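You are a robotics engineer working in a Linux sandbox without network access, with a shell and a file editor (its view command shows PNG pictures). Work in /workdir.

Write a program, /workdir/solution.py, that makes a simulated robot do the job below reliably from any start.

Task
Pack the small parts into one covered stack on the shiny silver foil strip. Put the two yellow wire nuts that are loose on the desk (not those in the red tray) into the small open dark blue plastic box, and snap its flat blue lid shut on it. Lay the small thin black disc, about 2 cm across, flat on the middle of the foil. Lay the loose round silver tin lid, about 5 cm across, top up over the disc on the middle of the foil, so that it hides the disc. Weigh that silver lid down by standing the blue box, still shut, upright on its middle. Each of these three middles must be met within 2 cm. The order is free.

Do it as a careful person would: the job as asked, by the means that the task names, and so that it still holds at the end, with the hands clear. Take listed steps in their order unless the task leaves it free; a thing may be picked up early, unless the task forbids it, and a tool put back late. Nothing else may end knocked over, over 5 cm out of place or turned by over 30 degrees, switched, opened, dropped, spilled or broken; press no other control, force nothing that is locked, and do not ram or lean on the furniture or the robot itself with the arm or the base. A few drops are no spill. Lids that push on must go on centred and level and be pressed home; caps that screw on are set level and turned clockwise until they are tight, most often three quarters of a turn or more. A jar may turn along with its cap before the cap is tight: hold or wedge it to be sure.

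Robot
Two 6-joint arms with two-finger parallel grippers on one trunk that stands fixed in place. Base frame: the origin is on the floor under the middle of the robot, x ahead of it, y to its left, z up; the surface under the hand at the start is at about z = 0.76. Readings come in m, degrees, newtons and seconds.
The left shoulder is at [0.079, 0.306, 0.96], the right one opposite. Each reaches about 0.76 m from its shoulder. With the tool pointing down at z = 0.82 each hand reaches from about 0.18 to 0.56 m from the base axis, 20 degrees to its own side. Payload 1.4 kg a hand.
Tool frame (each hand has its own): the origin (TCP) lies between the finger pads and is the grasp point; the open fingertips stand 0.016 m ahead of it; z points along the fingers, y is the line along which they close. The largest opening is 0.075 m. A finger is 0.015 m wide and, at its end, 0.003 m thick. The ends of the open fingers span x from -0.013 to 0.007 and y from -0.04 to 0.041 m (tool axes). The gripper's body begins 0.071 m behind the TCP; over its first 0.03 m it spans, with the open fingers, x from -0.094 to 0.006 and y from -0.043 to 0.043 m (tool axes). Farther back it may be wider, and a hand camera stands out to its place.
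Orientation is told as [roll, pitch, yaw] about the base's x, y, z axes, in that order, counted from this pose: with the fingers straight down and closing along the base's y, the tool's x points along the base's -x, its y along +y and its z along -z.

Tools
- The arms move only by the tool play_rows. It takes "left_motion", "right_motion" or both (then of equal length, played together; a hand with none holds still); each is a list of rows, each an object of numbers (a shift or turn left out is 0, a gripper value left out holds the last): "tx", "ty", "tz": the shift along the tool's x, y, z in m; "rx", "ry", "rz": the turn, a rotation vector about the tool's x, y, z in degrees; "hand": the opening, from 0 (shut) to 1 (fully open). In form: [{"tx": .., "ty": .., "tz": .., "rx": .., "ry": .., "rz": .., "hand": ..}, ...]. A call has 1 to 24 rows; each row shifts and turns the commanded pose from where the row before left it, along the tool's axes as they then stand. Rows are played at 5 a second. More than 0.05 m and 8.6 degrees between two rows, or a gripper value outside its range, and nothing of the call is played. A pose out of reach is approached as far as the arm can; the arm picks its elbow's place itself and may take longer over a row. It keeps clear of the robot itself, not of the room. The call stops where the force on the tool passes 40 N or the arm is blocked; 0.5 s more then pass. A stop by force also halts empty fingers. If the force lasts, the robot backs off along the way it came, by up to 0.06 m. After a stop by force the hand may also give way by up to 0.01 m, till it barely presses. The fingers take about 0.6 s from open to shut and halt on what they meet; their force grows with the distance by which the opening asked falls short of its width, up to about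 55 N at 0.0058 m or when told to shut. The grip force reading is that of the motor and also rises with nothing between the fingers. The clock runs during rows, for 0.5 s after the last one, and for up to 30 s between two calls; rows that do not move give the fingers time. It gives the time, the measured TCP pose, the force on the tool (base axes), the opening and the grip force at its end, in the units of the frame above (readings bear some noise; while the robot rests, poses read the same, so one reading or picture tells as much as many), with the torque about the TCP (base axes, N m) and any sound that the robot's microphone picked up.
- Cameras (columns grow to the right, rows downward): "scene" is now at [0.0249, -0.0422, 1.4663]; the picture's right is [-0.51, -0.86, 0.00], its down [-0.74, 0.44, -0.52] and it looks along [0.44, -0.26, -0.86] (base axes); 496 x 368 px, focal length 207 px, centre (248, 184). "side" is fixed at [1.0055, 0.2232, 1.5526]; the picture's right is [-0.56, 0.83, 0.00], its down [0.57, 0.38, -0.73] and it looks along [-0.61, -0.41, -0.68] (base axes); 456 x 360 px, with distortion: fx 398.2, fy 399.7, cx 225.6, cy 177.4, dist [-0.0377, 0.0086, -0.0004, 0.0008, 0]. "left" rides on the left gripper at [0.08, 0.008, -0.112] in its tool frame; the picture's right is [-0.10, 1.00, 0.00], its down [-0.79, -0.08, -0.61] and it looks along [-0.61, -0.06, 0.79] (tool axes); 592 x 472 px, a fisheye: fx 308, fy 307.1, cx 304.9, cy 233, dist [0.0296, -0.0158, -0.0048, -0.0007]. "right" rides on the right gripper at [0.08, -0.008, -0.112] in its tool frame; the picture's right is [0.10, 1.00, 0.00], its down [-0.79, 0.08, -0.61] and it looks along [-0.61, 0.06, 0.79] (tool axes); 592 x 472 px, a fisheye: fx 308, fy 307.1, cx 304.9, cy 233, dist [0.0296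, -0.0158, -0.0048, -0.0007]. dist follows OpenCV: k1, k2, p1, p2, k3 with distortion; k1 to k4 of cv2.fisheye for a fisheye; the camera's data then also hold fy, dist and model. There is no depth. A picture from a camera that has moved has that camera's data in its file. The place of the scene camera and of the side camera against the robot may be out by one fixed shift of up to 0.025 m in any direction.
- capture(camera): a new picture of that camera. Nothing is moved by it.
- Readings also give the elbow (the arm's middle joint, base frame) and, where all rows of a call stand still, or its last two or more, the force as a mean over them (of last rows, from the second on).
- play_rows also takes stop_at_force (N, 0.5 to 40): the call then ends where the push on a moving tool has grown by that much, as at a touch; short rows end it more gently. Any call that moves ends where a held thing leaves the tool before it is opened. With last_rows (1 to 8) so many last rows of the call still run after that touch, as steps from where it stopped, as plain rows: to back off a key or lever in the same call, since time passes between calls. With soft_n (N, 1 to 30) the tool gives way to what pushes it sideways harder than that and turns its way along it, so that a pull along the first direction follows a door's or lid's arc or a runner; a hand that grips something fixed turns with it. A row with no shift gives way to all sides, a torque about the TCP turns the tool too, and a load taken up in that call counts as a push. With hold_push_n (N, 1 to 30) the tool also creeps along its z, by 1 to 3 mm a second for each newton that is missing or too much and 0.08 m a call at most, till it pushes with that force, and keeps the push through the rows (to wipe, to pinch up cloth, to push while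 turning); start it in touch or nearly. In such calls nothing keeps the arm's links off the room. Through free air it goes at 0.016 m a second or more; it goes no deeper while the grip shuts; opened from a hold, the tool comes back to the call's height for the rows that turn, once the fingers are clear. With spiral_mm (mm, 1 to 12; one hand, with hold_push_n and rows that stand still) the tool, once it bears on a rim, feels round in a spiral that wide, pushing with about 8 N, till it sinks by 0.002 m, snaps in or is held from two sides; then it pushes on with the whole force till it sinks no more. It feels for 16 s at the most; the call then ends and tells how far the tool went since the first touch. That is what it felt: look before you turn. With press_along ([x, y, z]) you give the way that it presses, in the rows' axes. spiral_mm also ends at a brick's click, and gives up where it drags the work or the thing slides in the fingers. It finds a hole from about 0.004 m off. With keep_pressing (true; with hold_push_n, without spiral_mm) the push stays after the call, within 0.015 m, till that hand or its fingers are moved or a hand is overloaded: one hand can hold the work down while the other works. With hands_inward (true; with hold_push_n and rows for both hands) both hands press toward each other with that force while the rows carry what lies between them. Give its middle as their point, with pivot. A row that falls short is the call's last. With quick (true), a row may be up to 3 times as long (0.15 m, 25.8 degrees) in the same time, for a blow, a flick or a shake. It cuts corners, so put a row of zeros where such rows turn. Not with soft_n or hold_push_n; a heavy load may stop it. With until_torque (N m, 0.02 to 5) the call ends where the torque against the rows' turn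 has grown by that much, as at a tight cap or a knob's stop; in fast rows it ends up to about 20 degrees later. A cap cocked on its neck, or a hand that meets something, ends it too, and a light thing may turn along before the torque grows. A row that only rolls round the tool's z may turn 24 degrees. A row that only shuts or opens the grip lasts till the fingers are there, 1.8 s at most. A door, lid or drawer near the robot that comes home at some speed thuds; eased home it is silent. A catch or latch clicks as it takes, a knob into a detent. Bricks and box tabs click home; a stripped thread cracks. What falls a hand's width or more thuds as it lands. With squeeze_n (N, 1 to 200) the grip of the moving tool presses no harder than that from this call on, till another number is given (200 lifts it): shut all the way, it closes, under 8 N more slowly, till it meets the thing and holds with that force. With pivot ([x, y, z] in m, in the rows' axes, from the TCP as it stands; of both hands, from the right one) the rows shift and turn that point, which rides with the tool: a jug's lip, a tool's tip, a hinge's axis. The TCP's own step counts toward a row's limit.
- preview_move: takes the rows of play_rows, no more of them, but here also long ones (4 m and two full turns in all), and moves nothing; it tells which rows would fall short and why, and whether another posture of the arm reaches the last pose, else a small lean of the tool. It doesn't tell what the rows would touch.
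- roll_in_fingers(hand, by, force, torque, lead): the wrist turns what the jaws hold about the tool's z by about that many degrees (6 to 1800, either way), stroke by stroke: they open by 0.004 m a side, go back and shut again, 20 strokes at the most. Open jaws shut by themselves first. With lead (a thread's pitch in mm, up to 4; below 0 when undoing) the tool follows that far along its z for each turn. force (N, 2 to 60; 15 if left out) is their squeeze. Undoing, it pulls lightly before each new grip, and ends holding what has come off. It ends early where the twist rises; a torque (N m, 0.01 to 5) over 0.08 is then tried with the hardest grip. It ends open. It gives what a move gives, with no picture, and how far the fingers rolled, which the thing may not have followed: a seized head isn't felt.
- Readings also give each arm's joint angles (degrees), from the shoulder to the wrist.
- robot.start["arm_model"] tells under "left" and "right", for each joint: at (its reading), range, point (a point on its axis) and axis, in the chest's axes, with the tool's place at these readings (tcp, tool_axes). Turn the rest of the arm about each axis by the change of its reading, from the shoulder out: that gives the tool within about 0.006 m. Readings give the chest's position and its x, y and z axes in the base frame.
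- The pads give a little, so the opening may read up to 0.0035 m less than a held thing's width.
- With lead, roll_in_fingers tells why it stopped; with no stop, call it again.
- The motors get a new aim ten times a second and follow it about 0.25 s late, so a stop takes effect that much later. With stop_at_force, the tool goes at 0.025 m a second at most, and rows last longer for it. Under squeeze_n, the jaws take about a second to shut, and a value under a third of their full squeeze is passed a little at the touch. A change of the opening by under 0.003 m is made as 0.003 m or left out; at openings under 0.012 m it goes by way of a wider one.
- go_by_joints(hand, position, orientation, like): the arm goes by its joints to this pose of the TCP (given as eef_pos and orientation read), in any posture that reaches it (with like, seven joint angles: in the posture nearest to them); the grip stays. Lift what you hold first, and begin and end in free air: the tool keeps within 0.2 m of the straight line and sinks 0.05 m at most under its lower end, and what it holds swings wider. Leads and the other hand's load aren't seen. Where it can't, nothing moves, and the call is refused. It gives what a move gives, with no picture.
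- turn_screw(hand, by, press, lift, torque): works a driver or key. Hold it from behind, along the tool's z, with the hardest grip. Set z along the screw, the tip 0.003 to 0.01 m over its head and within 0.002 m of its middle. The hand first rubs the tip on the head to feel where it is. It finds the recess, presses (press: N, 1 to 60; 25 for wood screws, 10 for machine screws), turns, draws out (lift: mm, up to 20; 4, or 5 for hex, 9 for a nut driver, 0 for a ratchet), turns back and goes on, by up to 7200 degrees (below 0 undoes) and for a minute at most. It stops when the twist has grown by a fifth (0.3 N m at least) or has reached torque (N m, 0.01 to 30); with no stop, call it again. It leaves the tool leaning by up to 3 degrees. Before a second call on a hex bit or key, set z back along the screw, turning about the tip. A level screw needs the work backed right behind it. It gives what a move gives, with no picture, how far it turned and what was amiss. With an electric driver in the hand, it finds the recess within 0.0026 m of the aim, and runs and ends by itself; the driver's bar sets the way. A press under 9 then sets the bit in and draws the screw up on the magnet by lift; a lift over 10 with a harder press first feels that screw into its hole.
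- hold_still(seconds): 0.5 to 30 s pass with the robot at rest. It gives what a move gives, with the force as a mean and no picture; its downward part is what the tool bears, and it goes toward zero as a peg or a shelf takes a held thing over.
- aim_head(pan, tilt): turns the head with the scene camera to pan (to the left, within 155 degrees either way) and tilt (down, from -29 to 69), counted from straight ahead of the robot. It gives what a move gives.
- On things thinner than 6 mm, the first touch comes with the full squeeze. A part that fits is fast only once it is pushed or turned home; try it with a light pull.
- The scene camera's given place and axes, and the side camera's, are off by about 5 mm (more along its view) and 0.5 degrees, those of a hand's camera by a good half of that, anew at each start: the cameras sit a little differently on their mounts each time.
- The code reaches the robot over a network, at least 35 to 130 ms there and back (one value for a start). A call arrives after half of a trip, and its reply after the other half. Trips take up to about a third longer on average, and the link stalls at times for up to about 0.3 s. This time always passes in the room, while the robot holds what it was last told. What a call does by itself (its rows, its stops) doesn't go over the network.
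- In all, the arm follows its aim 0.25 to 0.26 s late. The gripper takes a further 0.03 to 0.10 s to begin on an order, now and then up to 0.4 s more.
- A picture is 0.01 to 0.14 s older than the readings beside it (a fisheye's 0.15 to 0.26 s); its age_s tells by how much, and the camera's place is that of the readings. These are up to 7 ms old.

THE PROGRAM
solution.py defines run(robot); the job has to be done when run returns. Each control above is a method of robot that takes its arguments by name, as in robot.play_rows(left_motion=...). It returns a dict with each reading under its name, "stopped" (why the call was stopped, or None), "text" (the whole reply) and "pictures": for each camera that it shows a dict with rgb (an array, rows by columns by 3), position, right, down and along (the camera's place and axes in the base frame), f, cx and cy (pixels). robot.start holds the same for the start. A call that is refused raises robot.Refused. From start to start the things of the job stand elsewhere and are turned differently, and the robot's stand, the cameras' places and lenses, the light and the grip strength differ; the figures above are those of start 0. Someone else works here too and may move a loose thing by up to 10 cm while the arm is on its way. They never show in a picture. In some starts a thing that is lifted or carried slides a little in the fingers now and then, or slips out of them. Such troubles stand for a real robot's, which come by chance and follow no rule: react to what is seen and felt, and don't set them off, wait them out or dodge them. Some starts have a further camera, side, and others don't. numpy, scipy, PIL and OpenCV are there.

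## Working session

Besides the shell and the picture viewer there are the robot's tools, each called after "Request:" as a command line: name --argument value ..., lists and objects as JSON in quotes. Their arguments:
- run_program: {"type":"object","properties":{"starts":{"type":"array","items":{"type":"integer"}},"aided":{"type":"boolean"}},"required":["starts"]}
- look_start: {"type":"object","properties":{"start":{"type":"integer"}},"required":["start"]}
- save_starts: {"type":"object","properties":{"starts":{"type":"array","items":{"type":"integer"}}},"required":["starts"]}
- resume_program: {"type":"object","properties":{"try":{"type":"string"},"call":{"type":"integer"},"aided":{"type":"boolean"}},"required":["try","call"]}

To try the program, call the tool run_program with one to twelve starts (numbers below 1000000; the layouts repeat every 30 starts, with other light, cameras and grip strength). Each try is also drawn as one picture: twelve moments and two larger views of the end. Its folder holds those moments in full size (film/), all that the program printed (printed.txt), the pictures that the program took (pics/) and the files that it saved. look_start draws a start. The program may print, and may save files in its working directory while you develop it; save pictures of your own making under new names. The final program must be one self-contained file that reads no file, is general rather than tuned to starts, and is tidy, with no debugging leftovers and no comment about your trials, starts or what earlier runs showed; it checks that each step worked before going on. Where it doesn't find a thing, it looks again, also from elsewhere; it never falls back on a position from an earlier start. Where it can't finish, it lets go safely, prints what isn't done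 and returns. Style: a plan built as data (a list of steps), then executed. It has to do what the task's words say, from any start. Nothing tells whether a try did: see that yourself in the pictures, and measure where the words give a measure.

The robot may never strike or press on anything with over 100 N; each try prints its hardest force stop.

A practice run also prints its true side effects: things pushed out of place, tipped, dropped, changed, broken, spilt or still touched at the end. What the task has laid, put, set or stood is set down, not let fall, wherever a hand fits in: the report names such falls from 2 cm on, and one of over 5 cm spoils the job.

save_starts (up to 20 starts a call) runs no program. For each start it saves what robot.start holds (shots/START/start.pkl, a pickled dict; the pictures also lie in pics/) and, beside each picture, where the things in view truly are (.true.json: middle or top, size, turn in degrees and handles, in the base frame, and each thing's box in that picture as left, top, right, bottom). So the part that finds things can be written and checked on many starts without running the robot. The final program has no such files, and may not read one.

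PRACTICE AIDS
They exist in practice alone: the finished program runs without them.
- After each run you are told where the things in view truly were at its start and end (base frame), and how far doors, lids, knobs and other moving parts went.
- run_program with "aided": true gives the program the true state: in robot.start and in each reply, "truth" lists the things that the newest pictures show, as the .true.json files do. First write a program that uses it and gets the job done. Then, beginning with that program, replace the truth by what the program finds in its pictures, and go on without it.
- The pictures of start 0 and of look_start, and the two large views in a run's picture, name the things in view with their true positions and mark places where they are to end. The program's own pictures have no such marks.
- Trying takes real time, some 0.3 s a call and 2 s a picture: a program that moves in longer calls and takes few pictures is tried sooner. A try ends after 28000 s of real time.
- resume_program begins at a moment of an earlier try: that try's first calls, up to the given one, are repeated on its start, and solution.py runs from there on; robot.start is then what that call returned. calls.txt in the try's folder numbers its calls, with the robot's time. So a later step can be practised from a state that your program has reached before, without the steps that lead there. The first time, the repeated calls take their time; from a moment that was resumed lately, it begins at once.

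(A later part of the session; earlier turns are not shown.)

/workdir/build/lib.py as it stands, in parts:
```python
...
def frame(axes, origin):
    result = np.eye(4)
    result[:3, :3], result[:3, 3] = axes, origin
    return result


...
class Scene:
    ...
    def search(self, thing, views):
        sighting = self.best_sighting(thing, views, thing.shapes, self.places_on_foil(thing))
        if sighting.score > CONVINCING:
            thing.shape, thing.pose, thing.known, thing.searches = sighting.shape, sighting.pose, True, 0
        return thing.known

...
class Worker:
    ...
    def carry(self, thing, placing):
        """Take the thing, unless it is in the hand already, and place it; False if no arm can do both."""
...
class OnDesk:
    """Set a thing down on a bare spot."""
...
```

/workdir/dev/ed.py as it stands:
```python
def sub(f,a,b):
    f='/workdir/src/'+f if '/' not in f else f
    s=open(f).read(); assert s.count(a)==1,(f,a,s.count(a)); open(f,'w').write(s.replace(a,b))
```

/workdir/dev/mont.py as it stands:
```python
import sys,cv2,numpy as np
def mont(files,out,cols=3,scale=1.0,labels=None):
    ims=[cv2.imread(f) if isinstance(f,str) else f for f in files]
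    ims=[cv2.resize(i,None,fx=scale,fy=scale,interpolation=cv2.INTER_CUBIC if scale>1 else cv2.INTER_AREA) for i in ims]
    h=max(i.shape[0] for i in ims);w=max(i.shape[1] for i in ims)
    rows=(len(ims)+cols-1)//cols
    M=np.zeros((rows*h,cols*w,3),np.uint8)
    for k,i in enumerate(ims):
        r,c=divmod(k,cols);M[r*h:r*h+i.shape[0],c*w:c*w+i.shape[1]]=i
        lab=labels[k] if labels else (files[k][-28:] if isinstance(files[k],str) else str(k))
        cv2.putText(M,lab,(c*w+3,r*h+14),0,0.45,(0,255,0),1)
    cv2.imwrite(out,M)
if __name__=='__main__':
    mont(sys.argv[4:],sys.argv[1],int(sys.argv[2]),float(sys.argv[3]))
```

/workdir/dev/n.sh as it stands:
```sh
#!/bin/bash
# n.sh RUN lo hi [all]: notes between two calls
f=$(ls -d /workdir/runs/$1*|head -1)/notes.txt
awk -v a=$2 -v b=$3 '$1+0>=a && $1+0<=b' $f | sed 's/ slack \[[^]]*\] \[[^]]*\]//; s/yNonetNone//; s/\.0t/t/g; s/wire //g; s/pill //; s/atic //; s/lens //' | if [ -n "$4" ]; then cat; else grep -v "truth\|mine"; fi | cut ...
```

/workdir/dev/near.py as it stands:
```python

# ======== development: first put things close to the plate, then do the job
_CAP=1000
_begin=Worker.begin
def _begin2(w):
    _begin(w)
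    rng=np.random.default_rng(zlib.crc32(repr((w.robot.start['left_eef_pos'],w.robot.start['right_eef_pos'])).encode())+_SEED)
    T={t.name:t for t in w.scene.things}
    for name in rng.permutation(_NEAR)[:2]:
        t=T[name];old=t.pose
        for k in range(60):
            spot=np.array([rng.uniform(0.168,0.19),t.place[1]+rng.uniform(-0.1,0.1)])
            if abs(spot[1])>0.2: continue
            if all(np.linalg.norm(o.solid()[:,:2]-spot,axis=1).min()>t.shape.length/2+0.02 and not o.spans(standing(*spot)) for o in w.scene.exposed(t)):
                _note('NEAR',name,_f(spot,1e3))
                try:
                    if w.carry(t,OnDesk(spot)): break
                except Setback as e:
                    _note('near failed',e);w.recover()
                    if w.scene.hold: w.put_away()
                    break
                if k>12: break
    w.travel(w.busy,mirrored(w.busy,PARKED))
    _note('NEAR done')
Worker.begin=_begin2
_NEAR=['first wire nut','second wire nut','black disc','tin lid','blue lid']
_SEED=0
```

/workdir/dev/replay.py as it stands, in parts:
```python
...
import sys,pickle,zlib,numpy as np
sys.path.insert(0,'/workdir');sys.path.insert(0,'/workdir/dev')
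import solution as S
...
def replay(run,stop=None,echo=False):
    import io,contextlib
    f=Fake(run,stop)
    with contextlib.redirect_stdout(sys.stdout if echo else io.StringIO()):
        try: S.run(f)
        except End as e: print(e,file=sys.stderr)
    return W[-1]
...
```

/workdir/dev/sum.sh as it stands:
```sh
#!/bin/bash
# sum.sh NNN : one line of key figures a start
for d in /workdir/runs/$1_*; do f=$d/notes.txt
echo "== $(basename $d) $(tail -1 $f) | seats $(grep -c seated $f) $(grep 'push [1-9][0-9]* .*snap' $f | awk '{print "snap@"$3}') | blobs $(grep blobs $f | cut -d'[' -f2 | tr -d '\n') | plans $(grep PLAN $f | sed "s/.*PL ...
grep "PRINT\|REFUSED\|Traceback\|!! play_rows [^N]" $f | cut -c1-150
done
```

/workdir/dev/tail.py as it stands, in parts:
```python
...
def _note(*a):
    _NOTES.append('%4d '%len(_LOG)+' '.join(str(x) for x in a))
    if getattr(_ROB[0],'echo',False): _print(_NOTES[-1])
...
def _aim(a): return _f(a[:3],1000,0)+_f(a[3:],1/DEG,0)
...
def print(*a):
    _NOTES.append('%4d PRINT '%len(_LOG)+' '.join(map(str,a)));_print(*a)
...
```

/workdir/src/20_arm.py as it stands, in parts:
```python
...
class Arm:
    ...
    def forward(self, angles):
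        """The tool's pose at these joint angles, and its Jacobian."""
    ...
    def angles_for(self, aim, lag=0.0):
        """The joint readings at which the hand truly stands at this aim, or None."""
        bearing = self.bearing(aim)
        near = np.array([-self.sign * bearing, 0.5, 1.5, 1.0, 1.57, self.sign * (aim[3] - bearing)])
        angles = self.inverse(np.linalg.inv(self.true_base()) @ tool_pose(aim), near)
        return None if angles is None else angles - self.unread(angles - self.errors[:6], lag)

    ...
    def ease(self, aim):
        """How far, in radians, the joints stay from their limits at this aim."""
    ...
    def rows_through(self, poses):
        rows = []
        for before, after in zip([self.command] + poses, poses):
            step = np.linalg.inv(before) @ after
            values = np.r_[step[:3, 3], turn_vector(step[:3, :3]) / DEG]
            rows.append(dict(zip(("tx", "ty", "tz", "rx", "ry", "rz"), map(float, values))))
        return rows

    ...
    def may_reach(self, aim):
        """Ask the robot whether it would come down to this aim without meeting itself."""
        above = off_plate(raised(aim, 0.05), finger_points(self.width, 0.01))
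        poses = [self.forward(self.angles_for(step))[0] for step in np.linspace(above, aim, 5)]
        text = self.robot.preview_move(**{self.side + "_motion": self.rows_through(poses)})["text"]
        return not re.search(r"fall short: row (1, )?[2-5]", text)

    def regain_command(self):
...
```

Request:
run_program --starts '[0,7,11,16,23,27]' --aided true

```text
start 0: the program ran to its end; ended at 366 s after 256 calls; force stops 0; side effects: none; picture: runs/030_start0/film.png
truly, at the start (base frame, m): yellow wire nut middle [0.392, 0.072, 0.769], turned -41.0 degrees; blue pill box middle [0.376, -0.158, 0.781], turned -135.0 degrees; yellow wire nut middle [0.291, -0.127, 0.769], turned -74.0 degrees; lens cap middle [0.326, -0.078, 0.763], turned -115.0 degrees; antistatic bag middle [0.208, -0.123, 0.767], its own corners [[0.245, -0.056, 0.761], [0.144, -0.163, 0.76], [0.171, -0.188, 0.771], [0.271, -0.083, 0.774]], 100% lying open; wide screw tin lid middle [0.29, -0.021, 0.765], turned -135.0 degrees; blue pill box lid middle [0.24, -0.212, 0.763], turned -135.0 degrees; extension cord middle [0.314, -0.408, 0.766]; screw bag middle [0.413, -0.287, 0.765], its own corners [[0.37, -0.264, 0.765], [0.389, -0.33, 0.764], [0.453, -0.31, 0.765], [0.434, -0.246, 0.766]], 100% lying open; mounting screw middle [0.41, -0.3, 0.762], turned -27.0 degrees; mounting screw middle [0.413, -0.29, 0.763], turned -32.0 degrees; mounting screw middle [0.417, -0.28, 0.763], turned -39.0 degrees; long screwdriver middle [0.427, -0.385, 0.771], turned 22.0 degrees; clamp strap middle [0.467, -0.313, 0.785], slid to 0.0001 (shut 0.002, open 0.0); white dimmer knob middle [0.508, -0.259, 0.814], turned to -0.0 degrees (shut 0.0, open 300.0); wire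 stripper middle [0.421, -0.422, 0.765], turned 23.0 degrees
truly, at the end (base frame, m): yellow wire nut middle [0.208, -0.116, 0.779], turned 132.0 degrees; blue pill box middle [0.21, -0.123, 0.791], turned -165.0 degrees; yellow wire nut middle [0.194, -0.129, 0.783], turned -150.0 degrees; lens cap middle [0.207, -0.13, 0.764], turned -127.0 degrees; antistatic bag middle [0.211, -0.124, 0.763], its own corners [[0.244, -0.056, 0.773], [0.149, -0.165, 0.771], [0.178, -0.19, 0.767], [0.272, -0.084, 0.77]], 100% lying open; wide screw tin lid middle [0.21, -0.123, 0.765], turned -164.0 degrees; extension cord middle [0.314, -0.408, 0.766]; long screwdriver middle [0.427, -0.385, 0.771], turned 22.0 degrees; extension cord middle [0.189, -0.476, 0.764]; wire stripper middle [0.421, -0.422, 0.765], turned 23.0 degrees; wire stripper handle middle [0.408, -0.449, 0.765], turned to 0.0 degrees (shut 0.0, open 18.0); spinner wheel middle [0.408, -0.501, 0.767], turned to -0.0 degrees (shut 0.0, open 360.0); fidget spinner middle [0.408, -0.501, 0.767], turned -31.0 degrees; screw bag middle [0.413, -0.287, 0.765], its own corners [[0.37, -0.264, 0.765], [0.389, -0.33, 0.764], [0.453, -0.31, 0.765], [0.434, -0.246, 0.766]], 100% lying open; blue wire spool middle [0.407, -0.551, 0.78], turned -135.0 degrees; cord label card middle [0.361, -0.564, 0.76], its own corners [[0.361, -0.515, 0.76], [0.311, -0.558, 0.76], [0.36, -0.614, 0.76], [0.41, -0.57, 0.76]], 100% lying open
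truly, parts that move: clamp strap slides from 2 (shut) to 0 (open) mm: 0.1 at the start, 0.1 to 0.1 on the way, 0.1 at the end; white dimmer knob turns from 0 (shut) to 300 (open) degrees: -0 at the start, -0 to -0 on the way, -0 at the end; wire stripper handle turns from 0 (shut) to 18 (open) degrees: 0 at the start, 0 to 0 on the way, 0 at the end; spinner wheel turns from 0 (shut) to 360 (open) degrees: -0 at the start, -0 to -0 on the way, -0 at the end; second plate screw turns from 1080 (shut) to 0 (open) degrees: 1080 at the start, 1080 to 1080 on the way, 1080 at the end; first plate screw turns from 1080 (shut) to 0 (open) degrees: 1080 at the start, 1080 to 1080 on the way, 1080 at the end; near clamp screw turns from 720 (shut) to 0 (open) degrees: 0 at the start, 0 to 0 on the way, 0 at the end; far clamp screw turns from 720 (shut) to 0 (open) degrees: 0 at the start, 0 to 0 on the way, 0 at the end

start 7: the program ran to its end; ended at 321 s after 238 calls; force stops 0; side effects: none; picture: runs/030_start7/film.png
truly, at the start (base frame, m): yellow wire nut middle [0.438, 0.01, 0.769], turned 149.0 degrees; blue pill box middle [0.313, -0.163, 0.781], turned -135.0 degrees; yellow wire nut middle [0.366, -0.088, 0.769], turned 156.0 degrees; lens cap middle [0.484, -0.129, 0.763], turned -153.0 degrees; antistatic bag middle [0.208, -0.194, 0.767], its own corners [[0.245, -0.126, 0.761], [0.144, -0.234, 0.76], [0.171, -0.259, 0.771], [0.271, -0.153, 0.774]], 100% lying open; wide screw tin lid middle [0.29, -0.092, 0.765], turned -135.0 degrees; blue pill box lid middle [0.24, -0.283, 0.763], turned -135.0 degrees; screw bag middle [0.413, -0.358, 0.765], its own corners [[0.37, -0.334, 0.765], [0.39, -0.401, 0.764], [0.453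, -0.381, 0.765], [0.434, -0.316, 0.766]], 100% lying open; mounting screw middle [0.417, -0.35, 0.763], turned -39.0 degrees; mounting screw middle [0.413, -0.36, 0.763], turned -32.0 degrees; extension cord middle [0.314, -0.478, 0.766]; white dimmer knob middle [0.508, -0.33, 0.814], turned to -0.0 degrees (shut 0.0, open 300.0); long screwdriver middle [0.428, -0.455, 0.771], turned 22.0 degrees; white dimmer middle [0.508, -0.33, 0.793], turned -127.0 degrees; white metal box middle [0.503, -0.336, 0.78], turned -127.0 degrees; wire stripper middle [0.421, -0.493, 0.765], turned 23.0 degrees
truly, at the end (base frame, m): yellow wire nut middle [0.193, -0.203, 0.783], turned -121.0 degrees; blue pill box middle [0.21, -0.195, 0.791], turned -151.0 degrees; yellow wire nut middle [0.224, -0.186, 0.783], turned 106.0 degrees; lens cap middle [0.218, -0.198, 0.764], turned 170.0 degrees; antistatic bag middle [0.213, -0.195, 0.762], its own corners [[0.25, -0.128, 0.766], [0.146, -0.232, 0.763], [0.174, -0.26, 0.766], [0.277, -0.156, 0.766]], 100% lying open; wide screw tin lid middle [0.209, -0.194, 0.765], turned -172.0 degrees; extension cord middle [0.314, -0.478, 0.766]; long screwdriver middle [0.428, -0.455, 0.771], turned 22.0 degrees; screw bag middle [0.413, -0.358, 0.765], its own corners [[0.37, -0.334, 0.765], [0.39, -0.401, 0.764], [0.453, -0.381, 0.765], [0.434, -0.316, 0.766]], 100% lying open; extension cord middle [0.189, -0.547, 0.764]; blue pill box lid middle [0.21, -0.195, 0.815], turned -152.0 degrees; wire stripper middle [0.421, -0.493, 0.765], turned 23.0 degrees; clamp strap middle [0.467, -0.383, 0.785], slid to 0.0001 (shut 0.002, open 0.0); wire stripper handle middle [0.408, -0.52, 0.765], turned to 0.0 degrees (shut 0.0, open 18.0);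 white dimmer knob middle [0.508, -0.33, 0.814], turned to -0.0 degrees (shut 0.0, open 300.0); spinner wheel middle [0.408, -0.572, 0.767], turned to -0.0 degrees (shut 0.0, open 360.0)
truly, parts that move: white dimmer knob turns from 0 (shut) to 300 (open) degrees: -0 at the start, -0 to -0 on the way, -0 at the end; wire stripper handle turns from 0 (shut) to 18 (open) degrees: 0 at the start, 0 to 0 on the way, 0 at the end; near clamp screw turns from 720 (shut) to 0 (open) degrees: 0 at the start, 0 to 0 on the way, 0 at the end; clamp strap slides from 2 (shut) to 0 (open) mm: 0.1 at the start, 0.1 to 0.1 on the way, 0.1 at the end; second plate screw turns from 1080 (shut) to 0 (open) degrees: 1080 at the start, 1080 to 1080 on the way, 1080 at the end; first plate screw turns from 1080 (shut) to 0 (open) degrees: 1080 at the start, 1080 to 1080 on the way, 1080 at the end; spinner wheel turns from 0 (shut) to 360 (open) degrees: -0 at the start, -0 to -0 on the way, -0 at the end

start 11: the program ran to its end; ended at 329 s after 257 calls; force stops 0; side effects: none; picture: runs/030_start11/film.png
truly, at the start (base frame, m): yellow wire nut middle [0.499, -0.021, 0.769], turned 95.0 degrees; blue pill box middle [0.383, -0.161, 0.781], turned -135.0 degrees; yellow wire nut middle [0.399, 0.007, 0.769], turned 146.0 degrees; lens cap middle [0.359, -0.066, 0.763], turned 24.0 degrees; antistatic bag middle [0.208, -0.123, 0.767], its own corners [[0.245, -0.056, 0.761], [0.144, -0.163, 0.76], [0.171, -0.188, 0.771], [0.271, -0.083, 0.774]], 100% lying open; wide screw tin lid middle [0.29, -0.021, 0.765], turned -135.0 degrees; white dimmer knob middle [0.508, -0.259, 0.814], turned to -0.0 degrees (shut 0.0, open 300.0); screw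 bag middle [0.413, -0.287, 0.765], its own corners [[0.37, -0.264, 0.765], [0.389, -0.33, 0.764], [0.453, -0.31, 0.765], [0.434, -0.246, 0.766]], 100% lying open; mounting screw middle [0.417, -0.28, 0.763], turned -39.0 degrees; mounting screw middle [0.413, -0.29, 0.763], turned -32.0 degrees; mounting screw middle [0.41, -0.3, 0.762], turned -27.0 degrees; clamp strap middle [0.467, -0.313, 0.785], slid to 0.0001 (shut 0.002, open 0.0); blue pill box lid middle [0.24, -0.212, 0.763], turned -135.0 degrees; white dimmer middle [0.508, -0.259, 0.793], turned -127.0 degrees; long screwdriver middle [0.427, -0.385, 0.771], turned 22.0 degrees; white metal box middle [0.503, -0.265, 0.78], turned -127.0 degrees
truly, at the end (base frame, m): yellow wire nut middle [0.218, -0.121, 0.779], turned 136.0 degrees; blue pill box middle [0.207, -0.122, 0.792], turned -164.0 degrees; yellow wire nut middle [0.199, -0.131, 0.779], turned 81.0 degrees; lens cap middle [0.213, -0.119, 0.764], turned -5.0 degrees; antistatic bag middle [0.21, -0.123, 0.763], its own corners [[0.244, -0.054, 0.768], [0.146, -0.162, 0.772], [0.176, -0.188, 0.771], [0.272, -0.081, 0.767]], 100% lying open; wide screw tin lid middle [0.206, -0.121, 0.766], turned -165.0 degrees; extension cord middle [0.314, -0.408, 0.766]; long screwdriver middle [0.427, -0.385, 0.771], turned 22.0 degrees; extension cord middle [0.189, -0.476, 0.764]; wire stripper middle [0.421, -0.422, 0.765], turned 23.0 degrees; wire stripper handle middle [0.408, -0.449, 0.765], turned to 0.0 degrees (shut 0.0, open 18.0); spinner wheel middle [0.408, -0.501, 0.767], turned to -0.0 degrees (shut 0.0, open 360.0); fidget spinner middle [0.408, -0.501, 0.767], turned -31.0 degrees; mounting screw middle [0.41, -0.3, 0.762], turned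 -27.0 degrees; screw bag middle [0.413, -0.287, 0.765], its own corners [[0.37, -0.264, 0.765], [0.389, -0.33, 0.764], [0.453, -0.31, 0.765], [0.434, -0.246, 0.766]], 100% lying open; mounting screw middle [0.413, -0.29, 0.763], turned -32.0 degrees
truly, parts that move: white dimmer knob turns from 0 (shut) to 300 (open) degrees: -0 at the start, -0 to -0 on the way, -0 at the end; clamp strap slides from 2 (shut) to 0 (open) mm: 0.1 at the start, 0.1 to 0.1 on the way, 0.1 at the end; wire stripper handle turns from 0 (shut) to 18 (open) degrees: 0 at the start, 0 to 0 on the way, 0 at the end; spinner wheel turns from 0 (shut) to 360 (open) degrees: -0 at the start, -0 to -0 on the way, -0 at the end; second plate screw turns from 1080 (shut) to 0 (open) degrees: 1080 at the start, 1080 to 1080 on the way, 1080 at the end; first plate screw turns from 1080 (shut) to 0 (open) degrees: 1080 at the start, 1080 to 1080 on the way, 1080 at the end; near clamp screw turns from 720 (shut) to 0 (open) degrees: 0 at the start, 0 to 0 on the way, 0 at the end; far clamp screw turns from 720 (shut) to 0 (open) degrees: 0 at the start, 0 to 0 on the way, 0 at the end

start 16: the program ran to its end; ended at 140 s after 94 calls; force stops 0; side effects: none; picture: runs/030_start16/film.png
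truly, at the start (base frame, m): yellow wire nut middle [0.279, 0.209, 0.769], turned 123.0 degrees; blue pill box middle [0.35, -0.076, 0.781], turned -90.0 degrees; yellow wire nut middle [0.306, -0.031, 0.769], turned -7.0 degrees; lens cap middle [0.311, 0.15, 0.763], turned -94.0 degrees; antistatic bag middle [0.234, -0.14, 0.767], its own corners [[0.213, -0.066, 0.761], [0.217, -0.214, 0.76], [0.254, -0.212, 0.771], [0.25, -0.067, 0.774]], 100% lying open; wide screw tin lid middle [0.22, -0.01, 0.765], turned -90.0 degrees; blue pill box lid middle [0.32, -0.18, 0.763], turned -90.0 degrees; loyalty card middle [0.474, 0.064, 0.76], turned -101.0 degrees; screw bag middle [0.495, -0.111, 0.765], its own corners [[0.448, -0.125, 0.765], [0.509, -0.158, 0.764], [0.54, -0.099, 0.765], [0.481, -0.067, 0.766]], 100% lying open; wide screw tin middle [0.258, 0.314, 0.779], turned 130.0 degrees; mounting screw middle [0.493, -0.103, 0.763], turned 6.0 degrees; mounting screw middle [0.497, -0.113, 0.763], turned 13.0 degrees; mounting screw middle [0.502, -0.122, 0.762], turned 18.0 degrees; plastic vial middle [0.513, 0.158, 0.764], turned -86.0 degrees; black patch cable middle [0.433, 0.291, 0.763]; white dimmer knob middle [0.542, -0.024, 0.814], turned to -0.0 degrees (shut 0.0, open 300.0)
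truly, at the end (base frame, m): yellow wire nut middle [0.279, 0.209, 0.769], turned 123.0 degrees; blue pill box middle [0.35, -0.076, 0.781], turned -90.0 degrees; yellow wire nut middle [0.306, -0.031, 0.769], turned -7.0 degrees; lens cap middle [0.171, 0.095, 0.763], turned -64.0 degrees; antistatic bag middle [0.234, -0.14, 0.767], its own corners [[0.213, -0.066, 0.761], [0.217, -0.214, 0.76], [0.254, -0.212, 0.771], [0.25, -0.067, 0.774]], 100% lying open; wide screw tin lid middle [0.22, -0.01, 0.765], turned -90.0 degrees; narrow screw tin lid middle [0.25, 0.45, 0.793], turned -90.0 degrees; narrow screw tin middle [0.25, 0.45, 0.777], turned -90.0 degrees; wide screw tin middle [0.258, 0.314, 0.779], turned 130.0 degrees; black patch cable middle [0.433, 0.291, 0.763]; extension cord middle [0.47, -0.403, 0.764]; patch cable plug middle [0.441, 0.525, 0.763], turned 165.0 degrees; blue pill box lid middle [0.32, -0.18, 0.763], turned -90.0 degrees; desk display middle [0.516, 0.245, 0.81], turned -34.0 degrees; extension cord middle [0.51, -0.266, 0.766]; extension cord socket middle [0.542, -0.494, 0.772], turned 20.0 degrees
truly, parts that move: white dimmer knob turns from 0 (shut) to 300 (open) degrees: -0 at the start, -0 to -0 on the way, -0 at the end; second plate screw turns from 1080 (shut) to 0 (open) degrees: 1080 at the start, 1080 to 1080 on the way, 1080 at the end; near clamp screw turns from 720 (shut) to 0 (open) degrees: 0 at the start, 0 to 0 on the way, 0 at the end; first plate screw turns from 1080 (shut) to 0 (open) degrees: 1080 at the start, 1080 to 1080 on the way, 1080 at the end; clamp strap slides from 2 (shut) to 0 (open) mm: 0.1 at the start, 0.1 to 0.1 on the way, 0.1 at the end
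CRASH  [self.forward(self.angles_for(step))[0] for step in np.linspace(above, aim, 5)]
             ~~~~~~~~~~~~^^^^^^^^^^^^^^^^^^^^^^^
  File "solution.py", line 154, in forward
    for axis, point, change in zip(self.axes, self.points, angles - self.zero):
                                                           ~~~~~~~^~~~~~~~~~~
TypeError: unsupported operand type(s) for -: 'NoneType' and 'float'

start 23: the program ran to its end; ended at 363 s after 256 calls; force stops 0; side effects: none; picture: runs/030_start23/film.png
truly, at the start (base frame, m): yellow wire nut middle [0.285, 0.035, 0.769], turned 48.0 degrees; blue pill box middle [0.375, -0.059, 0.781], turned -90.0 degrees; yellow wire nut middle [0.315, 0.157, 0.769], turned -48.0 degrees; lens cap middle [0.288, 0.121, 0.763], turned -179.0 degrees; antistatic bag middle [0.234, -0.14, 0.767], its own corners [[0.213, -0.066, 0.761], [0.217, -0.214, 0.76], [0.254, -0.212, 0.771], [0.25, -0.067, 0.774]], 100% lying open; wide screw tin lid middle [0.22, -0.01, 0.765], turned -90.0 degrees; blue pill box lid middle [0.32, -0.18, 0.763], turned -90.0 degrees; wide screw tin middle [0.351, 0.332, 0.779], turned 175.0 degrees; black patch cable middle [0.433, 0.291, 0.763]; screw bag middle [0.495, -0.111, 0.765], its own corners [[0.448, -0.125, 0.765], [0.509, -0.158, 0.764], [0.54, -0.099, 0.765], [0.481, -0.067, 0.766]], 100% lying open; mounting screw middle [0.493, -0.103, 0.763], turned 6.0 degrees; mounting screw middle [0.497, -0.113, 0.763], turned 13.0 degrees; mounting screw middle [0.502, -0.122, 0.762], turned 18.0 degrees; desk display middle [0.516, 0.245, 0.81], turned -34.0 degrees; loyalty card middle [0.474, 0.064, 0.76], turned -101.0 degrees; white dimmer knob middle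 [0.542, -0.024, 0.814], turned to -0.0 degrees (shut 0.0, open 300.0)
truly, at the end (base frame, m): yellow wire nut middle [0.223, -0.152, 0.783], turned 32.0 degrees; blue pill box middle [0.233, -0.14, 0.791], turned -137.0 degrees; yellow wire nut middle [0.249, -0.131, 0.783], turned -153.0 degrees; lens cap middle [0.238, -0.143, 0.764], turned -46.0 degrees; antistatic bag middle [0.235, -0.138, 0.763], its own corners [[0.205, -0.068, 0.767], [0.22, -0.212, 0.766], [0.259, -0.209, 0.766], [0.244, -0.064, 0.767]], 100% lying open; wide screw tin lid middle [0.232, -0.142, 0.765], turned -89.0 degrees; narrow screw tin lid middle [0.25, 0.45, 0.793], turned -90.0 degrees; narrow screw tin middle [0.25, 0.45, 0.777], turned -90.0 degrees; wide screw tin middle [0.351, 0.332, 0.779], turned 175.0 degrees; black patch cable middle [0.433, 0.291, 0.763]; patch cable plug middle [0.441, 0.525, 0.763], turned 165.0 degrees; extension cord middle [0.47, -0.403, 0.764]; blue pill box lid middle [0.233, -0.14, 0.815], turned -136.0 degrees; desk display middle [0.516, 0.245, 0.81], turned -34.0 degrees; extension cord middle [0.51, -0.266, 0.766]; extension cord socket middle [0.542, -0.494, 0.772], turned 20.0 degrees
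truly, parts that move: white dimmer knob turns from 0 (shut) to 300 (open) degrees: -0 at the start, -0 to -0 on the way, -0 at the end; clamp strap slides from 2 (shut) to 0 (open) mm: 0.1 at the start, 0.1 to 0.1 on the way, 0.1 at the end; second plate screw turns from 1080 (shut) to 0 (open) degrees: 1080 at the start, 1080 to 1080 on the way, 1080 at the end; near clamp screw turns from 720 (shut) to 0 (open) degrees: 0 at the start, 0 to 0 on the way, 0 at the end; first plate screw turns from 1080 (shut) to 0 (open) degrees: 1080 at the start, 1080 to 1080 on the way, 1080 at the end; far clamp screw turns from 720 (shut) to 0 (open) degrees: 0 at the start, 0 to 0 on the way, 0 at the end

start 27: the program ran to its end; ended at 315 s after 234 calls; force stops 0; side effects: none; picture: runs/030_start27/film.png
truly, at the start (base frame, m): yellow wire nut middle [0.282, 0.003, 0.769], turned 145.0 degrees; blue pill box middle [0.36, -0.1, 0.781], turned -90.0 degrees; yellow wire nut middle [0.37, 0.056, 0.769], turned -102.0 degrees; lens cap middle [0.28, -0.093, 0.763], turned -163.0 degrees; antistatic bag middle [0.234, -0.19, 0.767], its own corners [[0.213, -0.116, 0.761], [0.217, -0.264, 0.76], [0.254, -0.262, 0.771], [0.25, -0.117, 0.774]], 100% lying open; wide screw tin lid middle [0.22, -0.06, 0.765], turned -90.0 degrees; blue pill box lid middle [0.32, -0.23, 0.763], turned -90.0 degrees; screw bag middle [0.495, -0.161, 0.765], its own corners [[0.448, -0.175, 0.765], [0.509, -0.208, 0.764], [0.54, -0.149, 0.765], [0.481, -0.117, 0.766]], 100% lying open; wide screw tin middle [0.275, 0.301, 0.779], turned 124.0 degrees; white dimmer knob middle [0.542, -0.074, 0.814], turned to -0.0 degrees (shut 0.0, open 300.0); white dimmer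 middle [0.542, -0.074, 0.793], turned -82.0 degrees; black patch cable middle [0.433, 0.241, 0.763]; white metal box middle [0.543, -0.082, 0.78], turned -82.0 degrees; loyalty card middle [0.474, 0.014, 0.76], turned -101.0 degrees; extension cord middle [0.51, -0.316, 0.766]; long screwdriver middle [0.574, -0.22, 0.771], turned 67.0 degrees
truly, at the end (base frame, m): yellow wire nut middle [0.222, -0.195, 0.783], turned 114.0 degrees; blue pill box middle [0.234, -0.188, 0.791], turned -150.0 degrees; yellow wire nut middle [0.24, -0.186, 0.783], turned -136.0 degrees; lens cap middle [0.234, -0.186, 0.764], turned 167.0 degrees; antistatic bag middle [0.236, -0.189, 0.762], its own corners [[0.211, -0.116, 0.765], [0.217, -0.263, 0.765], [0.256, -0.261, 0.767], [0.25, -0.115, 0.766]], 100% lying open; wide screw tin lid middle [0.234, -0.188, 0.765], turned -104.0 degrees; narrow screw tin lid middle [0.25, 0.4, 0.793], turned -90.0 degrees; narrow screw tin middle [0.25, 0.4, 0.777], turned -90.0 degrees; wide screw tin middle [0.275, 0.301, 0.779], turned 124.0 degrees; blue pill box lid middle [0.234, -0.188, 0.815], turned -150.0 degrees; patch cable plug middle [0.441, 0.475, 0.763], turned 165.0 degrees; extension cord middle [0.47, -0.453, 0.764]; black patch cable middle [0.433, 0.241, 0.763]; extension cord middle [0.51, -0.316, 0.766]; long screwdriver middle [0.574, -0.22, 0.771], turned 67.0 degrees; extension cord socket middle [0.542, -0.544, 0.772], turned 20.0 degrees
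truly, parts that move: white dimmer knob turns from 0 (shut) to 300 (open) degrees: -0 at the start, -0 to -0 on the way, -0 at the end; clamp strap slides from 2 (shut) to 0 (open) mm: 0.1 at the start, 0.1 to 0.1 on the way, 0.1 at the end; second plate screw turns from 1080 (shut) to 0 (open) degrees: 1080 at the start, 1080 to 1080 on the way, 1080 at the end; first plate screw turns from 1080 (shut) to 0 (open) degrees: 1080 at the start, 1080 to 1080 on the way, 1080 at the end; near clamp screw turns from 720 (shut) to 0 (open) degrees: 0 at the start, 0 to 0 on the way, 0 at the end
```

```bash
cd /workdir && dev/sum.sh 030; grep -H "NEAR\|near failed" runs/030_*/notes.txt | cut -c10-120
```

```text
== 030_start0  256 real 418 cpu 33 | seats 1 snap@16 | blobs 177]107 180] | plans n OnDesk None n OnDesk:r-24(2.0) n OnDesk:r-24(2.2) n:r-12(1.4) n:r0(0.5) lid:r0(0.1) disc:r0(0.1) tin:r0(0.0) box:r0(0.1) 
== 030_start11  257 real 375 cpu 28 | seats 1 snap@16 | blobs 176]365] | plans n OnDesk:l-24(2.1) n:r-24(27.2) n:r12(0.8) lid:r0(0.1) disc:r0(0.0) tin:r0(0.0) box:r0(0.1) 
== 030_start16   94 real 168 cpu 18 | seats 0  | blobs  | plans disc OnDesk:l-24(1.6) 
  94 Traceback (most recent call last):
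  94 PRINT CRASH  [self.forward(self.angles_for(step))[0] for step in np.linspace(above, aim, 5)]
== 030_start23  256 real 385 cpu 30 | seats 1 snap@16 | blobs 104]  8 107 125] | plans disc OnDesk:l-12(1.1) lid OnDesk:r0(0.4) n:l0(0.0) n:r0(0.0) lid:r0(5.3) disc:r-12(2.2) tin:r-12(1.9) box:r0(0.3) 
== 030_start27  234 real 334 cpu 28 | seats 1 snap@16 | blobs 109]105 114] | plans disc OnDesk:r0(0.4) n:r0(0.0) n:r12(0.8) lid:r0(0.4) disc:r0(1.3) tin:r-12(1.9) box:r0(0.3) 
== 030_start7  238 real 377 cpu 29 | seats 1 snap@16 | blobs 108]105 128] | plans n OnDesk:r-12(1.0) n:r0(0.6) n:r-12(13.6) lid:r0(0.2) disc:r0(0.3) tin:r0(0.2) box:r0(0.4) 
start0/notes.txt:  70 NEAR second wire nut [181.5 -116.7]
start0/notes.txt:  70 NEAR second wire nut [168.9 -79.5]
start0/notes.txt:  79 near failed the second wire nut cannot be brought to its place
start0/notes.txt:  85 NEAR first wire nut [170.0 31.3]
start0/notes.txt:  96 near failed the first wire nut cannot be brought to its place
start0/notes.txt: 106 NEAR done
start11/notes.txt:  70 NEAR first wire nut [173.6 -80.0]
start11/notes.txt: 100 NEAR done
start16/notes.txt:  70 NEAR black disc [170.0 95.9]
start16/notes.txt:  87 NEAR second wire nut [169.5 187.7]
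start23/notes.txt:  70 NEAR black disc [176.0 58.0]
start23/notes.txt:  85 NEAR blue lid [178.3 -111.8]
start23/notes.txt: 102 NEAR done
start27/notes.txt:  70 NEAR black disc [182.9 -163.7]
start27/notes.txt:  86 NEAR done
start7/notes.txt:  70 NEAR second wire nut [172.5 -154.1]
start7/notes.txt:  90 NEAR done
```

```bash
cd /workdir && dev/n.sh 030_start11 70 125 | cut -c1-170; cd dev; cat > /tmp/c.py <<'EOF'
import sys;sys.path.insert(0,'/workdir/dev')
from replay import *
import cv2
ims=[]
for r in sys.argv[2:]:
    w=replay('/workdir/runs/'+r,70)
    c=w.scene.clutter
    im=cv2.applyColorMap(np.uint8(np.sqrt(c/0.14)*255),cv2.COLORMAP_JET)[:130,50:480]
    ims.append(cv2.resize(im,None,fx=2,fy=2,interpolation=cv2.INTER_NEAREST))
    print(r,[f"{(0.12+0.002*i)*1000:.0f}:{(c[i,130:420]>0.01).mean():.2f}" for i in range(22,36)])
cv2.imwrite(sys.argv[1],np.concatenate(ims))
EOF
python3 /tmp/c.py /tmp/c1.png 030_start11 030_start7 2>/dev/null & python3 /tmp/c.py /tmp/c2.png 030_start23 030_start0 2>/dev/null; wait; python3 -c "
import cv2,numpy as np
cv2.imwrite('/workdir/view/clut.png',np.concatenate([cv2.imread('/tmp/c1.png'),cv2.imread('/tmp/c2.png')]))"
```

```text
  70 plate edge 0.156
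  70 search blue box 22 True ('[381 -164 760]', False)
  70 search blue lid 22 True ('[239 -214 760]', False)
  70 search tin lid 22 True ('[290 -24 760]', False)
  70 search black disc 22 True ('[359 -70 760]', False)
  70 search first nut 22 True ('[399 3 760]', False)
  70 search second nut 22 True ('[499 -25 760]', False)
  70 search foil 22 True ('[208 -125 760]', False)
  70 stock [('blue box', '[381 -164]'), ('blue lid', '[239 -214]'), ('tin lid', '[290 -24]'), ('black disc', '[359 -70]'), ('first nut', '[399 3]'), ('second nut', '[499 
  70 NEAR first nut [173.6 -80.0]
  71 grip 0.031 -> 0.0305
  73 preview: right hand would fall short: row 5 (row 5: the arm would meet the robot's body; short by 0.014 m and 0.0 degrees; no clear posture reaches the last pose fro
  76 grip 0.031 -> 0.0314
  78 preview: left hand would fall short: row 5 (row 5: the arm would meet the robot's body; short by 0.004 m and 0.0 degrees; another posture of the arm reaches the last
  81 preview: right hand would fall short: row 4, 5 (row 4: the arm would meet the robot's body; short by 0.011 m and 0.0 degrees; no clear posture reaches the last pose 
  84 PLAN first nut OnDesk ('left', '[399 3 772][45 -24]', 0.011, 2.1)
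  88 look left [399 3 822][45 -24] box:0.9 lid:0.96 disc:0.96 first:0.99
  91 lowered err [0.6 -0.8 0.7] [-0.15 -0.01] F [0.0, 0.3, 0.4]
  92 grip 0 -> 0.0071
  93 release [173 -80 773][0 -24] 18.5
  96 lowered err [0.4 1.3 0.6] [-0.16 0.10] F [-2.7, 4.0, 2.9]
  97 grip 0.019 -> 0.0191
 100 NEAR done
 102 preview: right hand would fall short: row 5 (row 5: the arm would meet the robot's body; short by 0.011 m and 0.0 degrees; no clear posture reaches the last pose fro
 104 PLAN first nut Inside ('right', '[174 -79 772][0 -24]', 0.011, 27.2)
 107 look right [191 -79 822][0 -24] lid:0.94 first:0.59 foil:0.75
 112 lowered err [2.8 -0.6 1.2] [0.12 -0.04] F [0.1, -0.4, -1.2]
 113 grip 0 -> 0.0065
 114 release [369 -175 795][44 0] 0.1
 118 look right [420 -125 814][44 0] box:0.95 lid:0.95 disc:0.96
 119 release [370 -175 795][44 0] 0.1
 122 lowered err [0.3 0.3 0.6] [0.06 0.20] F [-1.3, -1.2, 2.4]
 123 lowered err [0.6 0.5 -0.4] [0.03 0.22] F [0.1, 1.8, 0.3]
 124 grip 0.0122 -> 0.0125
 125 grip 0 -> 0.0
030_start11 ['164:1.00', '166:0.33', '168:0.31', '170:0.32', '172:0.30', '174:0.30', '176:0.30', '178:0.21', '180:0.03', '182:0.01', '184:0.00', '186:0.00', '188:0.00', '190:0.00']
030_start7 ['164:1.00', '166:0.00', '168:0.00', '170:0.00', '172:0.00', '174:0.00', '176:0.00', '178:0.00', '180:0.00', '182:0.00', '184:0.00', '186:0.00', '188:0.00', '190:0.00']
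030_start23 ['164:1.00', '166:0.00', '168:0.00', '170:0.00', '172:0.00', '174:0.00', '176:0.00', '178:0.00', '180:0.00', '182:0.00', '184:0.00', '186:0.00', '188:0.00', '190:0.00']
030_start0 ['164:1.00', '166:0.31', '168:0.29', '170:0.25', '172:0.26', '174:0.17', '176:0.11', '178:0.02', '180:0.00', '182:0.00', '184:0.00', '186:0.00', '188:0.00', '190:0.00']
```

View /workdir/view/clut.png

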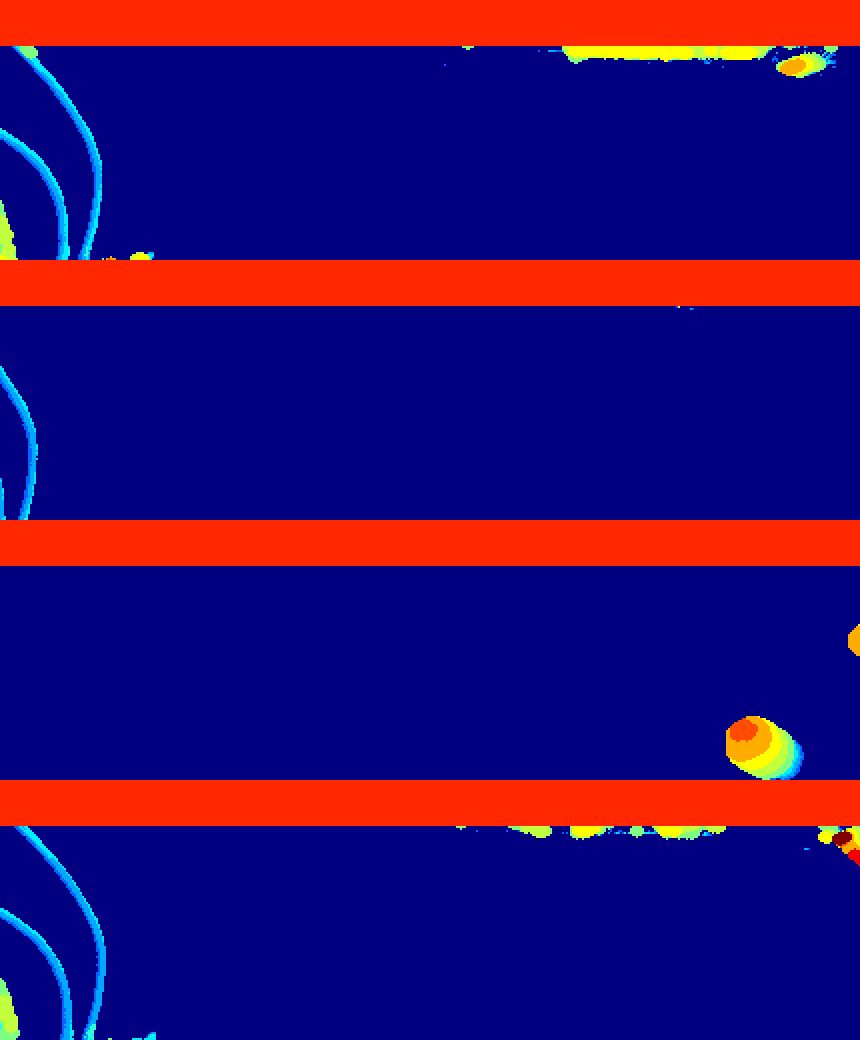

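```bash
cd /workdir && cat > /tmp/e.py <<'EOF'
import sys;sys.path.insert(0,'/workdir/dev')
from ed import sub
sub('src/20_arm.py','''        poses = [self.forward(self.angles_for(step))[0] for step in np.linspace(above, aim, 5)]
        text = self.robot.preview_move(**{self.side + "_motion": self.rows_through(poses)})["text"]
        return not re.search(r"fall short: row (1, )?[2-5]", text)
''','''        way = [self.angles_for(step) for step in np.linspace(above, aim, 5)]
        if any(angles is None for angles in way):
            return False
        rows = self.rows_through([self.forward(angles)[0] for angles in way])
        text = self.robot.preview_move(**{self.side + "_motion": rows})["text"]
        return not re.search(r"fall short: row (1, )?[2-5]", text)
''')
sub('dev/near.py','''                    if w.carry(t,OnDesk(spot)): break
''','''                    if w.carry(t,OnDesk(spot)):
                        _moved.append(t);break
''')
sub('dev/near.py','''    _note('NEAR done')
''','''    _note('NEAR done')
    for t in _moved[-1:]: t.pose=frame(np.eye(3),[0.06,rng.uniform(-0.04,0.04),0])@t.pose
''')
sub('dev/near.py','''    _begin(w)
''','''    _begin(w);_moved=[]
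''')
sub('dev/near.py','rng.permutation(_NEAR)[:2]:\n','rng.permutation(_NEAR):\n        if _moved: break\n')
sub('dev/near.py','0.168,0.19','0.168,0.18')
sub('dev/near.py','length/2+0.02 and','length/2+0.03 and')
sub('dev/near.py','_SEED=0','_SEED=1')
EOF
python3 /tmp/e.py; ./mk.sh dev/tail.py dev/near.py; cd dev; cat > /tmp/c.py <<'EOF'
import sys;sys.path.insert(0,'/workdir/dev')
from replay import *
w=replay('/workdir/runs/030_start16',70)
arm=w.arms[1]
for lean in (0,-24,-36):
  for aim in np.linspace([0.19,0.1877,0.82,0,lean*S.DEG],[0.1695,0.1877,0.77,0,lean*S.DEG],5):
    a=arm.angles_for(aim);print(S._aim(aim),None if a is None else np.degrees(a),arm.ease(aim))
print(np.degrees(arm.range))
EOF
python3 /tmp/c.py 2>&1 | tail -22
```

```text
1904 solution.py
end of log
[190 188 820][0 0] [ 33.5493  -5.5127 144.7282  40.0114  89.4787  38.4998] 0.528342842968379
[185 188 808][0 0] [ 34.4105  -4.3194 147.2229  36.3218  89.4694  39.3609] 0.48480164941318815
[180 188 795][0 0] [ 35.3099  -2.819  149.6011  32.4416  89.4597  40.2604] 0.44329474222543386
[175 188 782][0 0] [ 36.2533  -0.9789 151.8497  28.3501  89.4497  41.2037] 0.40404824236031445
[170 188 770][0 0] [ 37.239    1.2306 153.9585  24.0295  89.4394  42.1895] 0.3672436100288734
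[190 188 820][0 -24] [ 25.0606  18.7409 128.0123  54.8714  79.6077  27.9119] 0.5782025481306168
[185 188 808][0 -24] [ 25.5656  20.0077 130.0898  51.4473  79.4109  28.3858] 0.6379654585960927
[180 188 795][0 -24] [ 26.0898  21.4706 132.0285  47.9608  79.2073  28.8784] 0.698815985527101
[175 188 782][0 -24] [ 26.6336  23.1354 133.8225  44.412   78.9975  29.3902] 0.7186831616853211
[170 188 770][0 -24] [ 27.1989  25.0028 135.4671  40.8042  78.7799  29.9229] 0.6899789952476572
[190 188 820][0 -36] [ 22.6847  30.7683 119.4214  63.5056  76.4895  23.3986] 0.4275086186774777
[185 188 808][0 -36] [ 23.1029  32.1076 121.1954  60.3151  76.2499  23.7529] 0.4831927417922848
[180 188 795][0 -36] [ 23.5358  33.6061 122.8225  57.108   76.0023  24.1204] 0.5391667838768055
[175 188 782][0 -36] [ 23.9841  35.2621 124.2999  53.8881  75.7464  24.5018] 0.5953652197726332
[170 188 770][0 -36] [ 24.4489  37.0724 125.6254  50.6606  75.4814  24.8979] 0.6516947290329775
[[-148.  173.]
 [ -88.  118.]
 [   2.  175.]
 [ -88.   88.]
 [   2.  178.]
 [-118.  118.]]
```

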